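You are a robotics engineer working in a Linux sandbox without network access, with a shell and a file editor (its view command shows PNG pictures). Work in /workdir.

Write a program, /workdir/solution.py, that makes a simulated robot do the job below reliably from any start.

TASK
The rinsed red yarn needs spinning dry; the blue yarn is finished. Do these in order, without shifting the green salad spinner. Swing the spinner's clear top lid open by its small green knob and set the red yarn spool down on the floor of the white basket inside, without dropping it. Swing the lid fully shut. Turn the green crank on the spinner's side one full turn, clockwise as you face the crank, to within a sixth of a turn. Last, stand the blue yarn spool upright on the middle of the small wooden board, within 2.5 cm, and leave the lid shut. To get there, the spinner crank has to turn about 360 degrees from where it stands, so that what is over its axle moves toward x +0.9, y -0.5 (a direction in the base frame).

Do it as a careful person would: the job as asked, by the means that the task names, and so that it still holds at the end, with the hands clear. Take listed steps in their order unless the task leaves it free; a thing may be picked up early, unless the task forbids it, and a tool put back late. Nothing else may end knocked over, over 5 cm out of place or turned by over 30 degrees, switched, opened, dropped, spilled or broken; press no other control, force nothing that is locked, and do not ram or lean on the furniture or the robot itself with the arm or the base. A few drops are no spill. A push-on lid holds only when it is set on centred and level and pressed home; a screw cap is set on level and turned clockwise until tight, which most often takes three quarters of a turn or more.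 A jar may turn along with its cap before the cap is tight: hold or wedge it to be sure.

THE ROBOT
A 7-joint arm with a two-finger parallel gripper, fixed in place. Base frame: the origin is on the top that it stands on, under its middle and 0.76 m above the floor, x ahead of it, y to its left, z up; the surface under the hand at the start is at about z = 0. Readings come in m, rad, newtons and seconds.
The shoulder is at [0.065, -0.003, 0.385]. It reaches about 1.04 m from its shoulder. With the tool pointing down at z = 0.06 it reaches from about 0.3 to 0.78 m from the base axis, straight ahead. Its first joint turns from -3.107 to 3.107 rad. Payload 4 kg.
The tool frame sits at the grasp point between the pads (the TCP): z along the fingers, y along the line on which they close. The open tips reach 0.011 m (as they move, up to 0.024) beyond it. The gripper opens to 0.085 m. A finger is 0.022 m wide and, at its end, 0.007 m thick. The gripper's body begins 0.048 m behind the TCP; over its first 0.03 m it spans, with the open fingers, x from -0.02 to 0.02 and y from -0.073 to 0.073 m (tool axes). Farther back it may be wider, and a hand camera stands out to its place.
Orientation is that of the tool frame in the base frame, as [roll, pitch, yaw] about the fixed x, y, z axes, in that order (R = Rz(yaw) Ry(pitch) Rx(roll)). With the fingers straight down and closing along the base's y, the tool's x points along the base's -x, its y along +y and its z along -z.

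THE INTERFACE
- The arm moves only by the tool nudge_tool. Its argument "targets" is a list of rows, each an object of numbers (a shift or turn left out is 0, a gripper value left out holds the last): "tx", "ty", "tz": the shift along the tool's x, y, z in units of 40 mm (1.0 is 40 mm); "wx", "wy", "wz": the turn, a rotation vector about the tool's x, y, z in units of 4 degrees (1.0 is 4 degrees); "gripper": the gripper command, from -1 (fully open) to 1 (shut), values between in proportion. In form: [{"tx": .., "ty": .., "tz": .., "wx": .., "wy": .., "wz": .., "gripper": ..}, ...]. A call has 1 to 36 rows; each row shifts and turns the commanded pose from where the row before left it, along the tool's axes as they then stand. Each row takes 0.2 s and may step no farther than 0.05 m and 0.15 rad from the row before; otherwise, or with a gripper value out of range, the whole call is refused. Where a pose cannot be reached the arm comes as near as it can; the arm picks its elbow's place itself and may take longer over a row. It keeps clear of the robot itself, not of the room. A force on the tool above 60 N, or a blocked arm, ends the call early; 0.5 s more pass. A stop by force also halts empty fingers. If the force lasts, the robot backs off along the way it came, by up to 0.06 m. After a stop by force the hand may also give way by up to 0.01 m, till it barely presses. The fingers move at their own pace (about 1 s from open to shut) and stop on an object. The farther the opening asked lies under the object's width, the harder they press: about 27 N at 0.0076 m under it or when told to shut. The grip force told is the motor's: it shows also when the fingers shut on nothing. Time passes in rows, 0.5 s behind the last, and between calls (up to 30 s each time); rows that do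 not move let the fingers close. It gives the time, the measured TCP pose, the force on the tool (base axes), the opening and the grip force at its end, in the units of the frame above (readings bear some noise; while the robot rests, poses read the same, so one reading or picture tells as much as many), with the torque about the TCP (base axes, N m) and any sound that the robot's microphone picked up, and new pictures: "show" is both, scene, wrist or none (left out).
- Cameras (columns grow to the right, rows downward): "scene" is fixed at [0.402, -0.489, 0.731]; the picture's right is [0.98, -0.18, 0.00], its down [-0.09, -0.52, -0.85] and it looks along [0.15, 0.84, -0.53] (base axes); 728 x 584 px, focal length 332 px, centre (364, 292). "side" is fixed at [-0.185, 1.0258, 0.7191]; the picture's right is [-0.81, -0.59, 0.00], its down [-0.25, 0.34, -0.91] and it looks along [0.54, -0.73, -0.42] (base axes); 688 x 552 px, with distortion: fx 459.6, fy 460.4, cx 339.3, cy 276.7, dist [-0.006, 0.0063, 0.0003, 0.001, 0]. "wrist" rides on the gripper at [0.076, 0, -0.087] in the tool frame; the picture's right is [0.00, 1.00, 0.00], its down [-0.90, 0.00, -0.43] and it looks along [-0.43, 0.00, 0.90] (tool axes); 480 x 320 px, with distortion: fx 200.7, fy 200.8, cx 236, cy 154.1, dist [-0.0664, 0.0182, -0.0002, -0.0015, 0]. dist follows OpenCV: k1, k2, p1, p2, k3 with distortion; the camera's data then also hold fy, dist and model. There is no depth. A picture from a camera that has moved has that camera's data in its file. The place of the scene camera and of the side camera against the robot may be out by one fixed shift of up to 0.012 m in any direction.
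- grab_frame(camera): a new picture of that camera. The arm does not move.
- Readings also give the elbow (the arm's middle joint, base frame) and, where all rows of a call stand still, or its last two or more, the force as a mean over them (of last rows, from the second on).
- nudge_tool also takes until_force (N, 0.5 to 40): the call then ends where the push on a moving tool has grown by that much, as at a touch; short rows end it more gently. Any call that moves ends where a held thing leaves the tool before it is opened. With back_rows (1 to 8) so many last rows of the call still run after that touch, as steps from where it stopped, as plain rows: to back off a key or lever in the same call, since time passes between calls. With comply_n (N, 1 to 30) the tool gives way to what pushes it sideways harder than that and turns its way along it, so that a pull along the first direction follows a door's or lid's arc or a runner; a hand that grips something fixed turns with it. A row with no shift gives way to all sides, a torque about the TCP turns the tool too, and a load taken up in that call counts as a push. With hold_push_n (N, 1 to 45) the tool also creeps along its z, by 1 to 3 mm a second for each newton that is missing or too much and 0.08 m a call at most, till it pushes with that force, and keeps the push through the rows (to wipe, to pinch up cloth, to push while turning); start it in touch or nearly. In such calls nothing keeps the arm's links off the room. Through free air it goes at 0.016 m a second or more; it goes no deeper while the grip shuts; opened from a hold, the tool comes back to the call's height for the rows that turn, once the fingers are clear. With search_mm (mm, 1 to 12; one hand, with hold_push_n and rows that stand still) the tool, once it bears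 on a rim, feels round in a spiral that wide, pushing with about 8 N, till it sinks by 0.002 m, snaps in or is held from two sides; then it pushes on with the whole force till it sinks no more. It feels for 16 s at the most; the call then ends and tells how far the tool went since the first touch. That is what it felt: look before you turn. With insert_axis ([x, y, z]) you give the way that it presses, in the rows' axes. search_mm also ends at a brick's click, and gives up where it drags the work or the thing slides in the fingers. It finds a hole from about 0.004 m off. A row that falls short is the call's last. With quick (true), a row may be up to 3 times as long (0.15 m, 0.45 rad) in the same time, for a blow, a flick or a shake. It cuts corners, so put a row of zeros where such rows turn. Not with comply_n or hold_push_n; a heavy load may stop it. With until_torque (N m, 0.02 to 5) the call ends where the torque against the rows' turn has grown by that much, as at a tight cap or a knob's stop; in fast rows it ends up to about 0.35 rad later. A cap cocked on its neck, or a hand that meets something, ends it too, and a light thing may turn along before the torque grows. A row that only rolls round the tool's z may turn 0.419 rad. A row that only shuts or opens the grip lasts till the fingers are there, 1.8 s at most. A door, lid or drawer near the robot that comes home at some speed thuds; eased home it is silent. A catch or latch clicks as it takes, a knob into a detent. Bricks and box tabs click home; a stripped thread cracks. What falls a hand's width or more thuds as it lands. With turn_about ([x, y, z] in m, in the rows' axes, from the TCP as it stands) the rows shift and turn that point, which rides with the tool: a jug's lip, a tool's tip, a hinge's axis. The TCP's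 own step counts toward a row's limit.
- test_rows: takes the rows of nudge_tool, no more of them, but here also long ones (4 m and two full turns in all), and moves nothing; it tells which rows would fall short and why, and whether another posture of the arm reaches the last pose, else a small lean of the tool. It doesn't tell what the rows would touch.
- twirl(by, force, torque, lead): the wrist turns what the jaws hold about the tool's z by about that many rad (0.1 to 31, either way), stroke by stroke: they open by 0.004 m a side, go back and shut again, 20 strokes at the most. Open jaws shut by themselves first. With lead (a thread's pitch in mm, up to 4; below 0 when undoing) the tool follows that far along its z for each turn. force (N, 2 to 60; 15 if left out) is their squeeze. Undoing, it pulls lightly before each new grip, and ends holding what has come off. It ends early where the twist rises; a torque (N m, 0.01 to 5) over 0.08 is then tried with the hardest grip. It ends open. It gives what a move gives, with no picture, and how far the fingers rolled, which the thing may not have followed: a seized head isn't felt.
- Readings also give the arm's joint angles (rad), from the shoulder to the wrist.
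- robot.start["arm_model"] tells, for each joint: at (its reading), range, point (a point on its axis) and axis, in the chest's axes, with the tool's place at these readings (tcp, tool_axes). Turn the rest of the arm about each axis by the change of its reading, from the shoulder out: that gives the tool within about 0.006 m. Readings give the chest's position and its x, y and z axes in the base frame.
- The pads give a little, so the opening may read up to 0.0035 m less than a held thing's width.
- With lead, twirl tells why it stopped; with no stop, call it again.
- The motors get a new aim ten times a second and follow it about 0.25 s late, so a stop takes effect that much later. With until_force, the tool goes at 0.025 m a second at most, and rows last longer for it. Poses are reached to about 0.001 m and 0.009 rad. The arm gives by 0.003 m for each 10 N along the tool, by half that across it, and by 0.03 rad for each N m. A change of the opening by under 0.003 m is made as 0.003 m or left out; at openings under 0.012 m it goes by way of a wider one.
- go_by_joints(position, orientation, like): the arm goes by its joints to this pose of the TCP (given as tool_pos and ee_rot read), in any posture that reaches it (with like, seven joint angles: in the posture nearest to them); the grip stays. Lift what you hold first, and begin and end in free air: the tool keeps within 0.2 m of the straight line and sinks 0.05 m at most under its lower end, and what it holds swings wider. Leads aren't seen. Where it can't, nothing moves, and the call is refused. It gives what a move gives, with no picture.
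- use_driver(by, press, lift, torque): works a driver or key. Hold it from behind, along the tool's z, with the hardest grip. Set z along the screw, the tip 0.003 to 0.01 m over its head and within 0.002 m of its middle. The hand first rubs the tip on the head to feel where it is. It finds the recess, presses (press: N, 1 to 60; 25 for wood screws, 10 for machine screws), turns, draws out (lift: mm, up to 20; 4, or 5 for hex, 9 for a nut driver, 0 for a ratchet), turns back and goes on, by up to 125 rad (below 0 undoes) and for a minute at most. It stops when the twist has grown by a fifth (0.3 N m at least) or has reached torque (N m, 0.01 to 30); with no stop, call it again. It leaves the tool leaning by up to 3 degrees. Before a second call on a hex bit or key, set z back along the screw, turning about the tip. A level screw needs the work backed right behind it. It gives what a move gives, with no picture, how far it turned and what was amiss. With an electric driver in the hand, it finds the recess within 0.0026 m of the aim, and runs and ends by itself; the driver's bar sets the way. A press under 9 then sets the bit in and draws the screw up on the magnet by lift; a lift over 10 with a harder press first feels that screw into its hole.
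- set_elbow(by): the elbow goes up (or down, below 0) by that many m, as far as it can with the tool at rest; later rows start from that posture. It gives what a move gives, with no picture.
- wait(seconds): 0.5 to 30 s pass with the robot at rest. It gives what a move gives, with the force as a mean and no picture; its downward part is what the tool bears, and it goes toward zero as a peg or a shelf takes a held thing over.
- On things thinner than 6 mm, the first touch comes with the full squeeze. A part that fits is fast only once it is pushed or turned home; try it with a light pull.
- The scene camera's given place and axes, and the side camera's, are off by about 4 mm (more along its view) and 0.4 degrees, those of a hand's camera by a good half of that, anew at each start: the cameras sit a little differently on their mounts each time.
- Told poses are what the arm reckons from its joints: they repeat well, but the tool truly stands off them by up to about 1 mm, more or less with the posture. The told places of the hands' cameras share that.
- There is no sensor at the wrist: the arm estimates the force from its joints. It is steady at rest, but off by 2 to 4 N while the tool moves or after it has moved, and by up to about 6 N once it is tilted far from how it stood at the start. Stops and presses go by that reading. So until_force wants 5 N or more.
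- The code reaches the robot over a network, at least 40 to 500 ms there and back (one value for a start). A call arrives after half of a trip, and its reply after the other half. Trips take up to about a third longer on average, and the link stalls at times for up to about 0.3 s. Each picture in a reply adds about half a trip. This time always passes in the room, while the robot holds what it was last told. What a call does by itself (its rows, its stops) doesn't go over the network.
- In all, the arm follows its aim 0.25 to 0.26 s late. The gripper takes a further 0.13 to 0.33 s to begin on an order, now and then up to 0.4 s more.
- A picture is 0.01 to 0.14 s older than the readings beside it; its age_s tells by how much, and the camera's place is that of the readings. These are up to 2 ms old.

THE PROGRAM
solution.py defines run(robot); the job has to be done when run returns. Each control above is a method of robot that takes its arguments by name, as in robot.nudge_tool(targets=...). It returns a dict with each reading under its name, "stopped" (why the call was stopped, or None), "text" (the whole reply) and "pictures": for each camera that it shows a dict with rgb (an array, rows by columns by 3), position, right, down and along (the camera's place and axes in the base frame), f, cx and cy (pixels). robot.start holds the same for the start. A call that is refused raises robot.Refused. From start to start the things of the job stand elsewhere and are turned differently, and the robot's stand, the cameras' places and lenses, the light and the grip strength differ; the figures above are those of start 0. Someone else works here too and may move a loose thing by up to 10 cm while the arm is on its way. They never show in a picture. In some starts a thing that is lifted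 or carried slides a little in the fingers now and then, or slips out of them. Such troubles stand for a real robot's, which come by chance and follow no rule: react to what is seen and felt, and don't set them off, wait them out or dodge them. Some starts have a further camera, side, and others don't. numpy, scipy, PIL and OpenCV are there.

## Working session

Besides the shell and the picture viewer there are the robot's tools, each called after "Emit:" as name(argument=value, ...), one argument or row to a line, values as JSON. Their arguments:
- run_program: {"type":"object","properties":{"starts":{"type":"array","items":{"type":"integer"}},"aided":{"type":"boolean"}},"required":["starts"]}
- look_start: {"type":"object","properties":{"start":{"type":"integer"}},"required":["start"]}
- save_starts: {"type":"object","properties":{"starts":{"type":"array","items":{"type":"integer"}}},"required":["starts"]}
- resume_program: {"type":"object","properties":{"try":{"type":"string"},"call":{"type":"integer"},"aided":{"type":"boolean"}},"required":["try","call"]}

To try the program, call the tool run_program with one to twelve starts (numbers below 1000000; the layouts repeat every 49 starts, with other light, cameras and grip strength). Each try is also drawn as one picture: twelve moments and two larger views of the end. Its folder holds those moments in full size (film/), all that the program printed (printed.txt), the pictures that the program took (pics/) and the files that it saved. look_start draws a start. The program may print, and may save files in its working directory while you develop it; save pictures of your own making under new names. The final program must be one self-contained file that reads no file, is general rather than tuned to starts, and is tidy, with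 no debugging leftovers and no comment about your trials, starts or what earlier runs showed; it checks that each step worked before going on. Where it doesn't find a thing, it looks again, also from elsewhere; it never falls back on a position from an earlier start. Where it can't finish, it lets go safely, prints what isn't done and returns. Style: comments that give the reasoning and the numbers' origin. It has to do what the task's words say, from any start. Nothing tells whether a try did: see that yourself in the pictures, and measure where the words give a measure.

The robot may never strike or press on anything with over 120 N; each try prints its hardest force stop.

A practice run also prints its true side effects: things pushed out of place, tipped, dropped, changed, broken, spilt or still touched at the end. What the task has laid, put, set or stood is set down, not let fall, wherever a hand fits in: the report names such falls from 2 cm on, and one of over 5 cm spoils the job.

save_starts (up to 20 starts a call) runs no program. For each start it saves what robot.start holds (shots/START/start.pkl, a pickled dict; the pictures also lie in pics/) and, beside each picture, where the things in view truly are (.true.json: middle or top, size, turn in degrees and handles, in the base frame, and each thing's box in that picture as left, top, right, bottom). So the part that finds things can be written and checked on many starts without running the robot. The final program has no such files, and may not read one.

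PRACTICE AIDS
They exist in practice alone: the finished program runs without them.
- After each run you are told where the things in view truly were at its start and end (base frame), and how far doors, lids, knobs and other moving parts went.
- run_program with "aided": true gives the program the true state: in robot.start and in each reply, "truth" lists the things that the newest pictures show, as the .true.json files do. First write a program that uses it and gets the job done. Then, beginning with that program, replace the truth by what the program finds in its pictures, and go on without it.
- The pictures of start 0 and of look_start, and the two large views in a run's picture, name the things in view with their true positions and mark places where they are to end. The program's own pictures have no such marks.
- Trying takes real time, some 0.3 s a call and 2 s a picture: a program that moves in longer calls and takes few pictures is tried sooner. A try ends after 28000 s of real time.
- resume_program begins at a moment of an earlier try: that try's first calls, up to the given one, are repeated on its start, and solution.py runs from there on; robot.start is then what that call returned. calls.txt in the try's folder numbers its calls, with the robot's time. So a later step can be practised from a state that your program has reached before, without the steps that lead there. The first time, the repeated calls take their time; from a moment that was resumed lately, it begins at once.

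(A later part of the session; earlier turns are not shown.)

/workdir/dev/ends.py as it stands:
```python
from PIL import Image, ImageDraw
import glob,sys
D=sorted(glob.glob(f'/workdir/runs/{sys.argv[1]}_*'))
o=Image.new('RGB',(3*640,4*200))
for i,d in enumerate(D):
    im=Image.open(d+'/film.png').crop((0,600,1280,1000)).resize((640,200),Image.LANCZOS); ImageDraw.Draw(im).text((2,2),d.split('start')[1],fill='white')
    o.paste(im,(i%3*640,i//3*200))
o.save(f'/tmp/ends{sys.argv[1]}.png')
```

View /tmp/ends042.png

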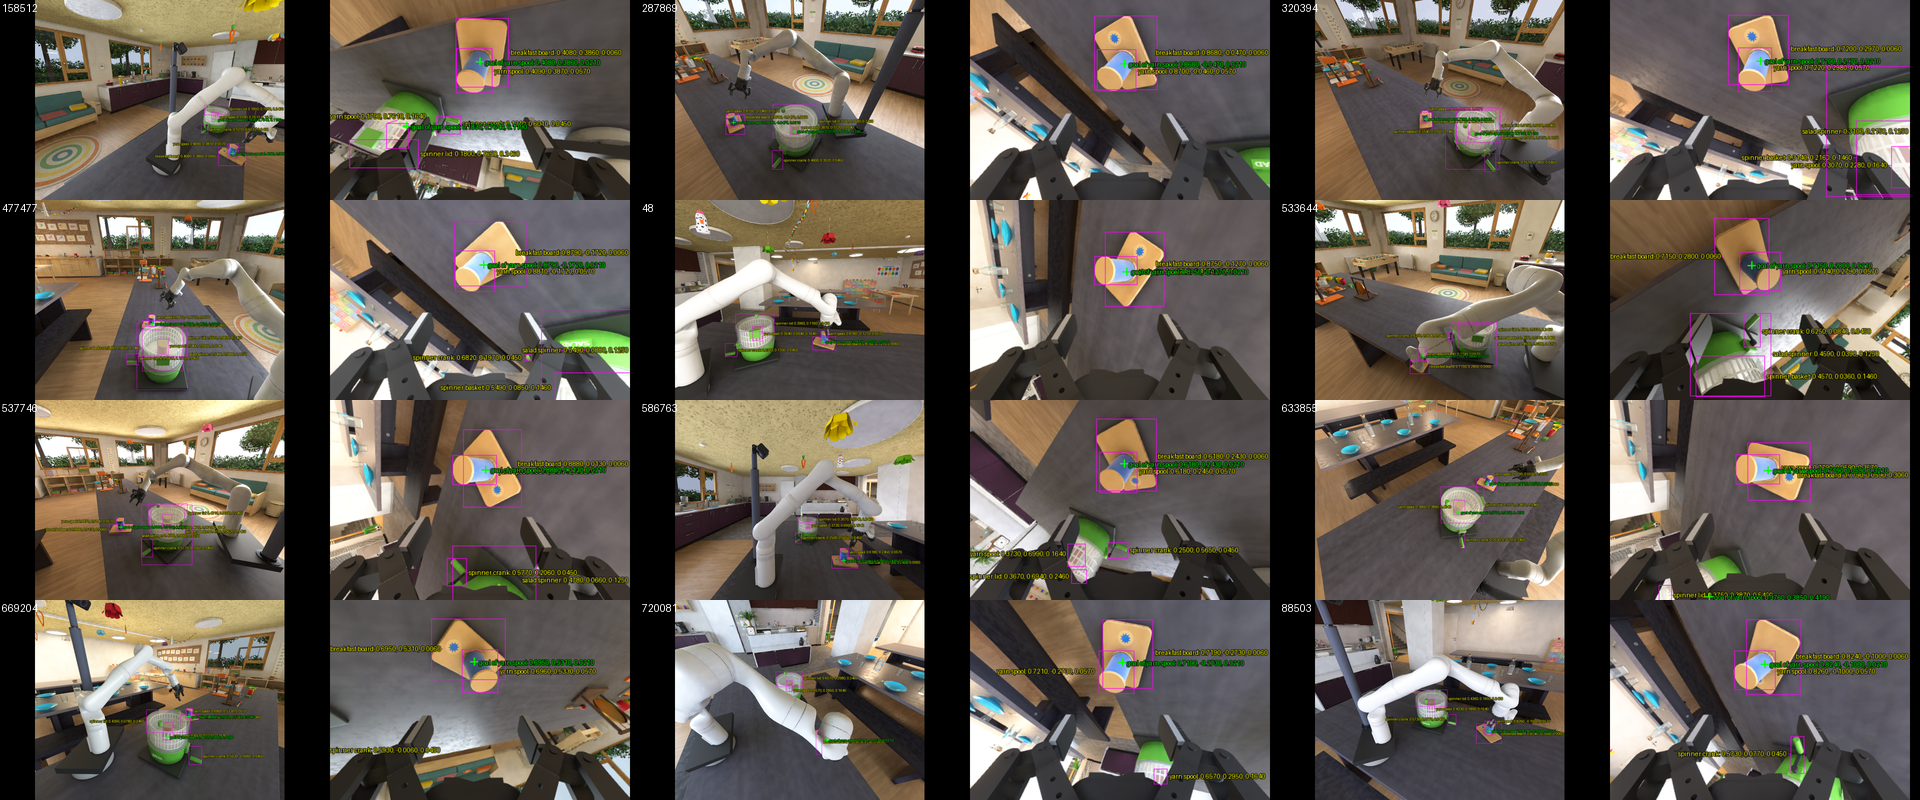

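Emit:
run_program(
  starts=[596466,159929,551569,624484,545338,825816,560917,350550,826534,812643,336691,145388],
)

```text
start 596466: the program ran to its end; ended at 434 s after 211 calls; force stops 0; side effects: none; picture: runs/043_start596466/film.png
truly, at the start (base frame, m): spinner lid middle [0.61, 0.139, 0.246], turned to -0.0 degrees (shut 0.0, open 95.0); yarn spool middle [0.931, 0.087, 0.045], turned 134.0 degrees; spinner basket top [0.612, 0.14, 0.119], turned -65.0 degrees; spinner crank middle [0.685, -0.019, 0.045], turned to -0.0 degrees (shut 0.0, open 360.0); yarn spool middle [0.745, -0.206, 0.045], turned 149.0 degrees; breakfast board middle [0.882, -0.077, 0.006], turned 67.0 degrees
truly, at the end (base frame, m): spinner lid middle [0.609, 0.137, 0.246], turned to -0.0 degrees (shut 0.0, open 95.0); yarn spool middle [0.607, 0.151, 0.164], turned -149.0 degrees; spinner basket top [0.611, 0.138, 0.119], turned -55.0 degrees; spinner crank middle [0.685, -0.02, 0.045], turned to 361.5 degrees (shut 0.0, open 360.0); yarn spool middle [0.884, -0.076, 0.057], turned 105.0 degrees; breakfast board middle [0.882, -0.077, 0.006], turned 67.0 degrees; spinner basket middle [0.611, 0.138, 0.146], turned to 2169.3 degrees (shut 0.0, open 360.0); salad spinner middle [0.615, 0.137, 0.125], turned -65.0 degrees
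truly, parts that move: spinner lid turns from 0 (shut) to 95 (open) degrees: -0 at the start, -0 to 84.6 on the way, -0 at the end; spinner crank turns from 0 (shut) to 360 (open) degrees: -0 at the start, -0.2 to 361.5 on the way, 361.5 at the end; spinner basket turns from 0 (shut) to 360 (open) degrees: -0 at the start, -0 to -0 on the way, 0 at the end; spinner basket turns from 0 (shut) to 360 (open) degrees: 0 at the start, -1.1 to 1072.9 on the way, 1071.4 at the end; spinner basket turns from 0 (shut) to 360 (open) degrees: 0 at the start, -1.1 to 2169.3 on the way, 2169.3 at the end; spinner basket turns from 0 (shut) to 360 (open) degrees: -1.1 at the start, -1.1 to 350.5 on the way, 350.3 at the end; spinner basket turns from 0 (shut) to 360 (open) degrees: 683.7 at the start, 683.7 to 708.2 on the way, 703 at the end; spinner basket turns from 0 (shut) to 360 (open) degrees: 1050.6 at the start, 1050.6 to 1050.6 on the way, 1050.6 at the end
All done.

start 159929: the program ran to its end; ended at 404 s after 213 calls; force stops 0; side effects: none; picture: runs/043_start159929/film.png
truly, at the start (base frame, m): spinner lid middle [0.475, 0.234, 0.246], turned to -0.0 degrees (shut 0.0, open 95.0); yarn spool middle [0.688, -0.083, 0.045], turned -73.0 degrees; spinner basket top [0.473, 0.232, 0.119], turned 134.0 degrees; spinner crank middle [0.352, 0.358, 0.045], turned to -0.0 degrees (shut 0.0, open 360.0); yarn spool middle [0.344, -0.152, 0.045], turned 35.0 degrees; breakfast board middle [0.629, -0.372, 0.006], turned 96.0 degrees
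truly, at the end (base frame, m): spinner lid middle [0.474, 0.233, 0.246], turned to -0.0 degrees (shut 0.0, open 95.0); yarn spool middle [0.473, 0.233, 0.164], turned -129.0 degrees; spinner crank middle [0.352, 0.357, 0.045], turned to 360.0 degrees (shut 0.0, open 360.0); yarn spool middle [0.627, -0.374, 0.057], turned -98.0 degrees; breakfast board middle [0.629, -0.372, 0.006], turned 96.0 degrees
truly, parts that move: spinner lid turns from 0 (shut) to 95 (open) degrees: -0 at the start, -0 to 92.5 on the way, -0 at the end; spinner crank turns from 0 (shut) to 360 (open) degrees: -0 at the start, -0.5 to 360.1 on the way, 360 at the end; spinner basket turns from 0 (shut) to 360 (open) degrees: -0 at the start, -0 to 1796.8 on the way, 1796.8 at the end; spinner basket turns from 0 (shut) to 360 (open) degrees: -0 at the start, -0 to 1442.6 on the way, 1440 at the end; spinner basket turns from 0 (shut) to 360 (open) degrees: -0 at the start, -3 to 2160.1 on the way, 2160.1 at the end; spinner basket turns from 0 (shut) to 360 (open) degrees: 688.4 at the start, 688.4 to 1058.8 on the way, 1057.4 at the end; spinner basket turns from 0 (shut) to 360 (open) degrees: 1791.4 at the start, 1791.4 to 2160.5 on the way, 2160.1 at the end
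All done.

start 551569: the program ran to its end; ended at 478 s after 222 calls; force stops 0; side effects: none; picture: runs/043_start551569/film.png
truly, at the start (base frame, m): spinner lid middle [0.465, 0.645, 0.246], turned to -0.0 degrees (shut 0.0, open 95.0); yarn spool middle [0.531, 0.396, 0.045], turned 116.0 degrees; spinner basket top [0.466, 0.642, 0.119], turned -161.0 degrees; spinner crank middle [0.301, 0.586, 0.045], turned to -0.0 degrees (shut 0.0, open 360.0); yarn spool middle [0.364, 0.324, 0.045], turned -87.0 degrees; breakfast board middle [0.678, 0.145, 0.006], turned -176.0 degrees
truly, at the end (base frame, m): spinner lid middle [0.467, 0.644, 0.246], turned to -0.0 degrees (shut 0.0, open 95.0); yarn spool middle [0.466, 0.644, 0.164], turned -2.0 degrees; spinner basket top [0.468, 0.641, 0.119], turned -166.0 degrees; spinner crank middle [0.304, 0.583, 0.045], turned to 359.2 degrees (shut 0.0, open 360.0); yarn spool middle [0.679, 0.147, 0.057], turned -24.0 degrees; breakfast board middle [0.678, 0.145, 0.006], turned -176.0 degrees
truly, parts that move: spinner lid turns from 0 (shut) to 95 (open) degrees: -0 at the start, -0 to 92.6 on the way, -0 at the end; spinner crank turns from 0 (shut) to 360 (open) degrees: -0 at the start, -0 to 359.4 on the way, 359.2 at the end; spinner basket turns from 0 (shut) to 360 (open) degrees: -0 at the start, -0 to 0.1 on the way, 0.1 at the end; spinner basket turns from 0 (shut) to 360 (open) degrees: 0.1 at the start, 0.1 to 2155.3 on the way, 2155.3 at the end; spinner basket turns from 0 (shut) to 360 (open) degrees: 0.1 at the start, 0.1 to 0.1 on the way, 0.1 at the end; spinner basket turns from 0 (shut) to 360 (open) degrees: 342.8 at the start, 342.8 to 1798.3 on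 the way, 1798.3 at the end; spinner basket turns from 0 (shut) to 360 (open) degrees: 364.5 at the start, 364.5 to 364.5 on the way, 364.5 at the end; spinner basket turns from 0 (shut) to 360 (open) degrees: 1090.2 at the start, 1088 to 1090.2 on the way, 1088 at the end
All done.

start 624484: the program ran to its end; ended at 407 s after 209 calls; force stops 0; side effects: none; picture: runs/043_start624484/film.png
truly, at the start (base frame, m): spinner lid middle [0.52, 0.06, 0.246], turned to -0.0 degrees (shut 0.0, open 95.0); yarn spool middle [0.412, 0.307, 0.045], turned -135.0 degrees; spinner basket top [0.522, 0.062, 0.119], turned -43.0 degrees; spinner crank middle [0.649, -0.057, 0.045], turned to -0.0 degrees (shut 0.0, open 360.0); yarn spool middle [0.699, 0.167, 0.045], turned 146.0 degrees; breakfast board middle [0.541, 0.61, 0.006], turned 8.0 degrees
truly, at the end (base frame, m): spinner lid middle [0.52, 0.061, 0.246], turned to -0.0 degrees (shut 0.0, open 95.0); yarn spool middle [0.521, 0.064, 0.164], turned -84.0 degrees; spinner basket top [0.522, 0.063, 0.119], turned -29.0 degrees; spinner crank middle [0.648, -0.058, 0.045], turned to 362.4 degrees (shut 0.0, open 360.0); yarn spool middle [0.539, 0.61, 0.057], turned -89.0 degrees; breakfast board middle [0.541, 0.61, 0.006], turned 8.0 degrees
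truly, parts that move: spinner lid turns from 0 (shut) to 95 (open) degrees: -0 at the start, -0 to 92.4 on the way, -0 at the end; spinner crank turns from 0 (shut) to 360 (open) degrees: -0 at the start, -0 to 362.4 on the way, 362.4 at the end; spinner basket turns from 0 (shut) to 360 (open) degrees: -0 at the start, -0.1 to 1816 on the way, 1816 at the end; spinner basket turns from 0 (shut) to 360 (open) degrees: -0 at the start, -0 to 1433.6 on the way, 1433.6 at the end; spinner basket turns from 0 (shut) to 360 (open) degrees: -0 at the start, -0.1 to -0 on the way, -0.1 at the end; spinner basket turns from 0 (shut) to 360 (open) degrees: 1454.3 at the start, 1454.3 to 2174.5 on the way, 2174.5 at the end
All done.

start 545338: the program ran to its end; ended at 416 s after 218 calls; force stops 0; side effects: none; picture: runs/043_start545338/film.png
truly, at the start (base frame, m): spinner lid middle [0.434, 0.016, 0.246], turned to -0.0 degrees (shut 0.0, open 95.0); yarn spool middle [0.672, -0.303, 0.045], turned -31.0 degrees; spinner basket top [0.433, 0.019, 0.119], turned 25.0 degrees; spinner crank middle [0.591, 0.092, 0.045], turned to -0.0 degrees (shut 0.0, open 360.0); yarn spool middle [0.297, -0.36, 0.045], turned 151.0 degrees; breakfast board middle [0.699, -0.464, 0.006], turned -38.0 degrees; spinner basket middle [0.433, 0.019, 0.146], turned to -0.0 degrees (shut 0.0, open 360.0)
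truly, at the end (base frame, m): spinner lid middle [0.432, 0.015, 0.246], turned to -0.0 degrees (shut 0.0, open 95.0); yarn spool middle [0.432, 0.017, 0.164], turned 100.0 degrees; spinner crank middle [0.59, 0.09, 0.045], turned to 360.4 degrees (shut 0.0, open 360.0); yarn spool middle [0.697, -0.46, 0.057], turned -96.0 degrees; breakfast board middle [0.699, -0.464, 0.006], turned -38.0 degrees
truly, parts that move: spinner lid turns from 0 (shut) to 95 (open) degrees: -0 at the start, -0 to 92.6 on the way, -0 at the end; spinner crank turns from 0 (shut) to 360 (open) degrees: -0 at the start, -0.1 to 360.4 on the way, 360.4 at the end; spinner basket turns from 0 (shut) to 360 (open) degrees: -0 at the start, -0 to 1434.3 on the way, 1433.6 at the end; spinner basket turns from 0 (shut) to 360 (open) degrees: 0 at the start, 0 to 711.8 on the way, 710 at the end; spinner basket turns from 0 (shut) to 360 (open) degrees: 0 at the start, -0.4 to 354.3 on the way, 354.3 at the end; spinner basket turns from 0 (shut) to 360 (open) degrees: 0 at the start, -0.4 to 2162.2 on the way, 2162.2 at the end; spinner basket turns from 0 (shut) to 360 (open) degrees: 1079.2 at the start, 1079 to 1079.2 on the way, 1079 at the end; spinner basket turns from 0 (shut) to 360 (open) degrees: 1793.8 at the start, 1793.8 to 2162.2 on the way, 2162.2 at the end
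All done.

start 825816: the program ran to its end; ended at 402 s after 205 calls; force stops 0; side effects: none; picture: runs/043_start825816/film.png
truly, at the start (base frame, m): spinner lid middle [0.482, 0.013, 0.246], turned to -0.0 degrees (shut 0.0, open 95.0); yarn spool middle [0.44, 0.43, 0.045], turned 129.0 degrees; spinner basket top [0.482, 0.016, 0.119], turned -11.0 degrees; spinner crank middle [0.653, -0.018, 0.045], turned to -0.0 degrees (shut 0.0, open 360.0); yarn spool middle [0.731, 0.191, 0.045], turned 14.0 degrees; breakfast board middle [0.558, 0.513, 0.006], turned -134.0 degrees
truly, at the end (base frame, m): spinner lid middle [0.481, 0.01, 0.246], turned to -0.0 degrees (shut 0.0, open 95.0); yarn spool middle [0.481, 0.012, 0.164], turned 111.0 degrees; spinner crank middle [0.653, -0.022, 0.045], turned to 360.7 degrees (shut 0.0, open 360.0); yarn spool middle [0.559, 0.514, 0.057], turned 13.0 degrees; breakfast board middle [0.558, 0.513, 0.006], turned -134.0 degrees
truly, parts that move: spinner lid turns from 0 (shut) to 95 (open) degrees: -0 at the start, -0 to 92 on the way, -0 at the end; spinner crank turns from 0 (shut) to 360 (open) degrees: -0 at the start, -0.1 to 360.9 on the way, 360.7 at the end; spinner basket turns from 0 (shut) to 360 (open) degrees: -0 at the start, -0 to -0 on the way, -0 at the end; spinner basket turns from 0 (shut) to 360 (open) degrees: 0 at the start, 0 to 0 on the way, 0 at the end; spinner basket turns from 0 (shut) to 360 (open) degrees: -0 at the start, -0.9 to 2165.6 on the way, 2164 at the end; spinner basket turns from 0 (shut) to 360 (open) degrees: -0 at the start, -0.9 to -0 on the way, -0.9 at the end; spinner basket turns from 0 (shut) to 360 (open) degrees: -0.9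 at the start, -0.9 to 351.7 on the way, 349.7 at the end; spinner basket turns from 0 (shut) to 360 (open) degrees: -0.9 at the start, -0.9 to 351.6 on the way, 351.6 at the end
All done.

start 560917: the program ran to its end; ended at 525 s after 219 calls; force stops 0; side effects: none; picture: runs/043_start560917/film.png
truly, at the start (base frame, m): spinner lid middle [0.732, 0.342, 0.246], turned to -0.0 degrees (shut 0.0, open 95.0); yarn spool middle [0.604, 0.023, 0.045], turned -147.0 degrees; spinner crank middle [0.577, 0.261, 0.045], turned to -0.0 degrees (shut 0.0, open 360.0); yarn spool middle [0.351, 0.222, 0.045], turned 163.0 degrees; breakfast board middle [0.374, -0.133, 0.006], turned 30.0 degrees
truly, at the end (base frame, m): spinner lid middle [0.732, 0.344, 0.246], turned to -0.0 degrees (shut 0.0, open 95.0); yarn spool middle [0.739, 0.345, 0.164], turned 136.0 degrees; spinner crank middle [0.577, 0.264, 0.045], turned to 360.1 degrees (shut 0.0, open 360.0); yarn spool middle [0.375, -0.134, 0.057], turned 132.0 degrees; breakfast board middle [0.374, -0.133, 0.006], turned 30.0 degrees
truly, parts that move: spinner lid turns from 0 (shut) to 95 (open) degrees: -0 at the start, -0 to 92.7 on the way, -0 at the end; spinner crank turns from 0 (shut) to 360 (open) degrees: -0 at the start, -0 to 360.1 on the way, 360.1 at the end; spinner basket turns from 0 (shut) to 360 (open) degrees: -0 at the start, -0 to -0 on the way, -0 at the end; spinner basket turns from 0 (shut) to 360 (open) degrees: -0 at the start, -0 to 2160.5 on the way, 2160.5 at the end; spinner basket turns from 0 (shut) to 360 (open) degrees: -0 at the start, -0 to 0.3 on the way, 0.3 at the end; spinner basket turns from 0 (shut) to 360 (open) degrees: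 0.3 at the start, 0.3 to 360.7 on the way, 360 at the end; spinner basket turns from 0 (shut) to 360 (open) degrees: 0.3 at the start, 0.3 to 337.4 on the way, 337.4 at the end; spinner basket turns from 0 (shut) to 360 (open) degrees: 361.7 at the start, 361.7 to 2160.7 on the way, 2160.5 at the end
All done.

start 350550: the program ran to its end; ended at 410 s after 209 calls; force stops 0; side effects: none; picture: runs/043_start350550/film.png
truly, at the start (base frame, m): spinner lid middle [0.585, 0.172, 0.246], turned to -0.0 degrees (shut 0.0, open 95.0); yarn spool middle [0.786, 0.107, 0.045], turned 45.0 degrees; spinner basket top [0.583, 0.17, 0.119], turned 134.0 degrees; spinner crank middle [0.462, 0.295, 0.045], turned to -0.0 degrees (shut 0.0, open 360.0); yarn spool middle [0.657, -0.217, 0.045], turned -121.0 degrees; breakfast board middle [0.886, 0.039, 0.006], turned 123.0 degrees
truly, at the end (base frame, m): spinner lid middle [0.586, 0.173, 0.246], turned to -0.0 degrees (shut 0.0, open 95.0); yarn spool middle [0.588, 0.149, 0.164], turned -110.0 degrees; spinner basket top [0.584, 0.171, 0.119], turned 142.0 degrees; spinner crank middle [0.461, 0.295, 0.045], turned to 361.3 degrees (shut 0.0, open 360.0); yarn spool middle [0.887, 0.041, 0.057], turned 12.0 degrees; breakfast board middle [0.886, 0.039, 0.006], turned 123.0 degrees; spinner basket middle [0.584, 0.171, 0.146], turned to 2167.5 degrees (shut 0.0, open 360.0); salad spinner middle [0.58, 0.171, 0.125], turned 135.0 degrees
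truly, parts that move: spinner lid turns from 0 (shut) to 95 (open) degrees: -0 at the start, -0 to 91.9 on the way, -0 at the end; spinner crank turns from 0 (shut) to 360 (open) degrees: -0 at the start, -0 to 361.5 on the way, 361.3 at the end; spinner basket turns from 0 (shut) to 360 (open) degrees: -0 at the start, -0 to -0 on the way, -0 at the end; spinner basket turns from 0 (shut) to 360 (open) degrees: -0 at the start, -0 to -0 on the way, -0 at the end; spinner basket turns from 0 (shut) to 360 (open) degrees: -0 at the start, -0 to 1.1 on the way, 1.1 at the end; spinner basket turns from 0 (shut) to 360 (open) degrees: 1.1 at the start, 0.8 to 2168.9 on the way, 2167.5 at the end; spinner basket turns from 0 (shut) to 360 (open) degrees: 1.1 at the start, 1.1 to 1.1 on the way, 1.1 at the end; spinner basket turns from 0 (shut) to 360 (open) degrees: 357 at the start, 356.7 to 2167.5 on the way, 2167.5 at the end
All done.

start 826534: the program ran to its end; ended at 411 s after 214 calls; force stops 0; side effects: none; picture: runs/043_start826534/film.png
truly, at the start (base frame, m): spinner lid middle [0.463, 0.33, 0.246], turned to -0.0 degrees (shut 0.0, open 95.0); yarn spool middle [0.751, 0.036, 0.045], turned 35.0 degrees; spinner basket top [0.461, 0.328, 0.119], turned 126.0 degrees; spinner crank middle [0.358, 0.469, 0.045], turned to -0.0 degrees (shut 0.0, open 360.0); yarn spool middle [0.365, -0.078, 0.045], turned 34.0 degrees; breakfast board middle [0.653, -0.274, 0.006], turned 62.0 degrees
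truly, at the end (base frame, m): spinner lid middle [0.462, 0.33, 0.246], turned to -0.0 degrees (shut 0.0, open 95.0); yarn spool middle [0.461, 0.327, 0.164], turned -57.0 degrees; spinner basket top [0.46, 0.328, 0.119], turned 124.0 degrees; spinner crank middle [0.357, 0.469, 0.045], turned to 359.6 degrees (shut 0.0, open 360.0); yarn spool middle [0.653, -0.273, 0.057], turned 159.0 degrees; breakfast board middle [0.653, -0.274, 0.006], turned 62.0 degrees
truly, parts that move: spinner lid turns from 0 (shut) to 95 (open) degrees: -0 at the start, -0 to 92.3 on the way, -0 at the end; spinner crank turns from 0 (shut) to 360 (open) degrees: -0 at the start, -0 to 360.2 on the way, 359.6 at the end; spinner basket turns from 0 (shut) to 360 (open) degrees: -0 at the start, -0 to 710.4 on the way, 710.3 at the end; spinner basket turns from 0 (shut) to 360 (open) degrees: 1047.7 at the start, 1047.7 to 2157.9 on the way, 2157.9 at the end; spinner basket turns from 0 (shut) to 360 (open) degrees: 1415.7 at the start, 1415.7 to 1801.5 on the way, 1801.5 at the end; spinner basket turns from 0 (shut) to 360 (open) degrees: 1801.5 at the start, 1801.5 to 2161 on the way, 2157.9 at the end
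All done.

start 812643: the program ran to its end; ended at 449 s after 213 calls; force stops 0; side effects: none; picture: runs/043_start812643/film.png
truly, at the start (base frame, m): spinner lid middle [0.409, 0.154, 0.246], turned to -0.0 degrees (shut 0.0, open 95.0); yarn spool middle [0.638, 0.253, 0.045], turned 126.0 degrees; spinner basket top [0.406, 0.154, 0.119], turned 95.0 degrees; spinner crank middle [0.391, 0.328, 0.045], turned to -0.0 degrees (shut 0.0, open 360.0); yarn spool middle [0.715, -0.126, 0.045], turned -18.0 degrees; breakfast board middle [0.8, 0.174, 0.006], turned 124.0 degrees
truly, at the end (base frame, m): spinner lid middle [0.417, 0.155, 0.246], turned to -0.0 degrees (shut 0.0, open 95.0); yarn spool middle [0.413, 0.155, 0.164], turned 163.0 degrees; spinner basket top [0.414, 0.155, 0.119], turned 73.0 degrees; spinner crank middle [0.4, 0.329, 0.045], turned to 356.6 degrees (shut 0.0, open 360.0); yarn spool middle [0.8, 0.176, 0.057], turned 15.0 degrees; breakfast board middle [0.8, 0.174, 0.006], turned 124.0 degrees; spinner basket middle [0.414, 0.155, 0.146], turned to 2139.6 degrees (shut 0.0, open 360.0); salad spinner middle [0.411, 0.157, 0.125], turned 94.0 degrees
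truly, parts that move: spinner lid turns from 0 (shut) to 95 (open) degrees: -0 at the start, -0 to 91.9 on the way, -0 at the end; spinner crank turns from 0 (shut) to 360 (open) degrees: -0 at the start, -0 to 356.6 on the way, 356.6 at the end; spinner basket turns from 0 (shut) to 360 (open) degrees: -0 at the start, -0 to -0 on the way, -0 at the end; spinner basket turns from 0 (shut) to 360 (open) degrees: -0 at the start, -0 to 685 on the way, 685 at the end; spinner basket turns from 0 (shut) to 360 (open) degrees: -0 at the start, -0 to 0.8 on the way, 0.8 at the end; spinner basket turns from 0 (shut) to 360 (open) degrees: 318.2 at the start, 318.2 to 1789.6 on the way, 1789.6 at the end; spinner basket turns from 0 (shut) to 360 (open) degrees: 343 at the start, 343 to 345.1 on the way, 344.9 at the end; spinner basket turns from 0 (shut) to 360 (open) degrees: 708.2 at the start, 708.2 to 708.9 on the way, 708.9 at the end
All done.

start 336691: the program ran to its end; ended at 430 s after 199 calls; force stops 0; side effects: none; picture: runs/043_start336691/film.png
truly, at the start (base frame, m): spinner lid middle [0.449, 0.19, 0.246], turned to -0.0 degrees (shut 0.0, open 95.0); yarn spool middle [0.728, 0.011, 0.045], turned 27.0 degrees; spinner basket top [0.449, 0.193, 0.119], turned 5.0 degrees; spinner crank middle [0.623, 0.21, 0.045], turned to -0.0 degrees (shut 0.0, open 360.0); yarn spool middle [0.601, -0.151, 0.045], turned -151.0 degrees; breakfast board middle [0.885, -0.144, 0.006], turned 66.0 degrees
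truly, at the end (base frame, m): spinner lid middle [0.451, 0.187, 0.246], turned to -0.0 degrees (shut 0.0, open 95.0); yarn spool middle [0.451, 0.189, 0.164], turned 116.0 degrees; spinner basket top [0.45, 0.19, 0.119], turned 36.0 degrees; spinner crank middle [0.624, 0.202, 0.045], turned to 365.1 degrees (shut 0.0, open 360.0); yarn spool middle [0.889, -0.144, 0.057], turned -45.0 degrees; breakfast board middle [0.885, -0.144, 0.006], turned 66.0 degrees
truly, parts that move: spinner lid turns from 0 (shut) to 95 (open) degrees: -0 at the start, -0 to 92.8 on the way, -0 at the end; spinner crank turns from 0 (shut) to 360 (open) degrees: -0 at the start, -0 to 365.1 on the way, 365.1 at the end; spinner basket turns from 0 (shut) to 360 (open) degrees: -0 at the start, -0 to -0 on the way, -0 at the end; spinner basket turns from 0 (shut) to 360 (open) degrees: -0 at the start, -0 to 1811.6 on the way, 1811.6 at the end; spinner basket turns from 0 (shut) to 360 (open) degrees: 0 at the start, 0 to 0 on the way, 0 at the end; spinner basket turns from 0 (shut) to 360 (open) degrees: 361.8 at the start, 358.1 to 2190.7 on the way, 2190.7 at the end; spinner basket turns from 0 (shut) to 360 (open) degrees: 679.8 at the start, 679.8 to 679.8 on the way, 679.8 at the end; spinner basket turns from 0 (shut) to 360 (open) degrees: 703.9 at the start, 695.8 to 1067.4 on the way, 1067.4 at the end
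All done.

start 145388: the program ran to its end; ended at 471 s after 215 calls; force stops 0; side effects: none; picture: runs/043_start145388/film.png
truly, at the start (base frame, m): spinner lid middle [0.493, 0.268, 0.246], turned to -0.0 degrees (shut 0.0, open 95.0); yarn spool middle [0.745, 0.134, 0.045], turned -81.0 degrees; spinner basket top [0.494, 0.265, 0.119], turned -161.0 degrees; spinner crank middle [0.329, 0.209, 0.045], turned to -0.0 degrees (shut 0.0, open 360.0); yarn spool middle [0.515, -0.119, 0.045], turned -141.0 degrees; breakfast board middle [0.824, -0.101, 0.006], turned -28.0 degrees
truly, at the end (base frame, m): spinner lid middle [0.494, 0.265, 0.246], turned to -0.0 degrees (shut 0.0, open 95.0); yarn spool middle [0.495, 0.258, 0.164], turned 96.0 degrees; spinner basket top [0.495, 0.263, 0.119], turned -169.0 degrees; spinner crank middle [0.329, 0.209, 0.045], turned to 358.9 degrees (shut 0.0, open 360.0); yarn spool middle [0.825, -0.101, 0.057], turned -29.0 degrees; breakfast board middle [0.824, -0.101, 0.006], turned -28.0 degrees
truly, parts that move: spinner lid turns from 0 (shut) to 95 (open) degrees: -0 at the start, -0 to 92.5 on the way, -0 at the end; spinner crank turns from 0 (shut) to 360 (open) degrees: -0 at the start, -0 to 358.9 on the way, 358.9 at the end; spinner basket turns from 0 (shut) to 360 (open) degrees: -0 at the start, -0 to -0 on the way, -0 at the end; spinner basket turns from 0 (shut) to 360 (open) degrees: 0 at the start, 0 to 0.5 on the way, 0.5 at the end; spinner basket turns from 0 (shut) to 360 (open) degrees: 0.5 at the start, 0.5 to 0.9 on the way, 0.9 at the end; spinner basket turns from 0 (shut) to 360 (open) degrees: 330.5 at the start, 330.5 to 2153.1 on the way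, 2153.1 at the end; spinner basket turns from 0 (shut) to 360 (open) degrees: 352.7 at the start, 352.7 to 2153.2 on the way, 2153.1 at the end; spinner basket turns from 0 (shut) to 360 (open) degrees: 704.7 at the start, 704.5 to 1077.9 on the way, 1077.9 at the end
All done.
```

```bash
cd /workdir && md5sum solution.py runs/043_start596466/solution.py runs/042_start48/solution.py && ls -d runs/04[2-9]_* | wc -l && python dev/ends.py 043
```

```text
ffc1d5ce5bd67ae6013658bf3f4a2d4c  solution.py
ffc1d5ce5bd67ae6013658bf3f4a2d4c  runs/043_start596466/solution.py
ffc1d5ce5bd67ae6013658bf3f4a2d4c  runs/042_start48/solution.py
24
```

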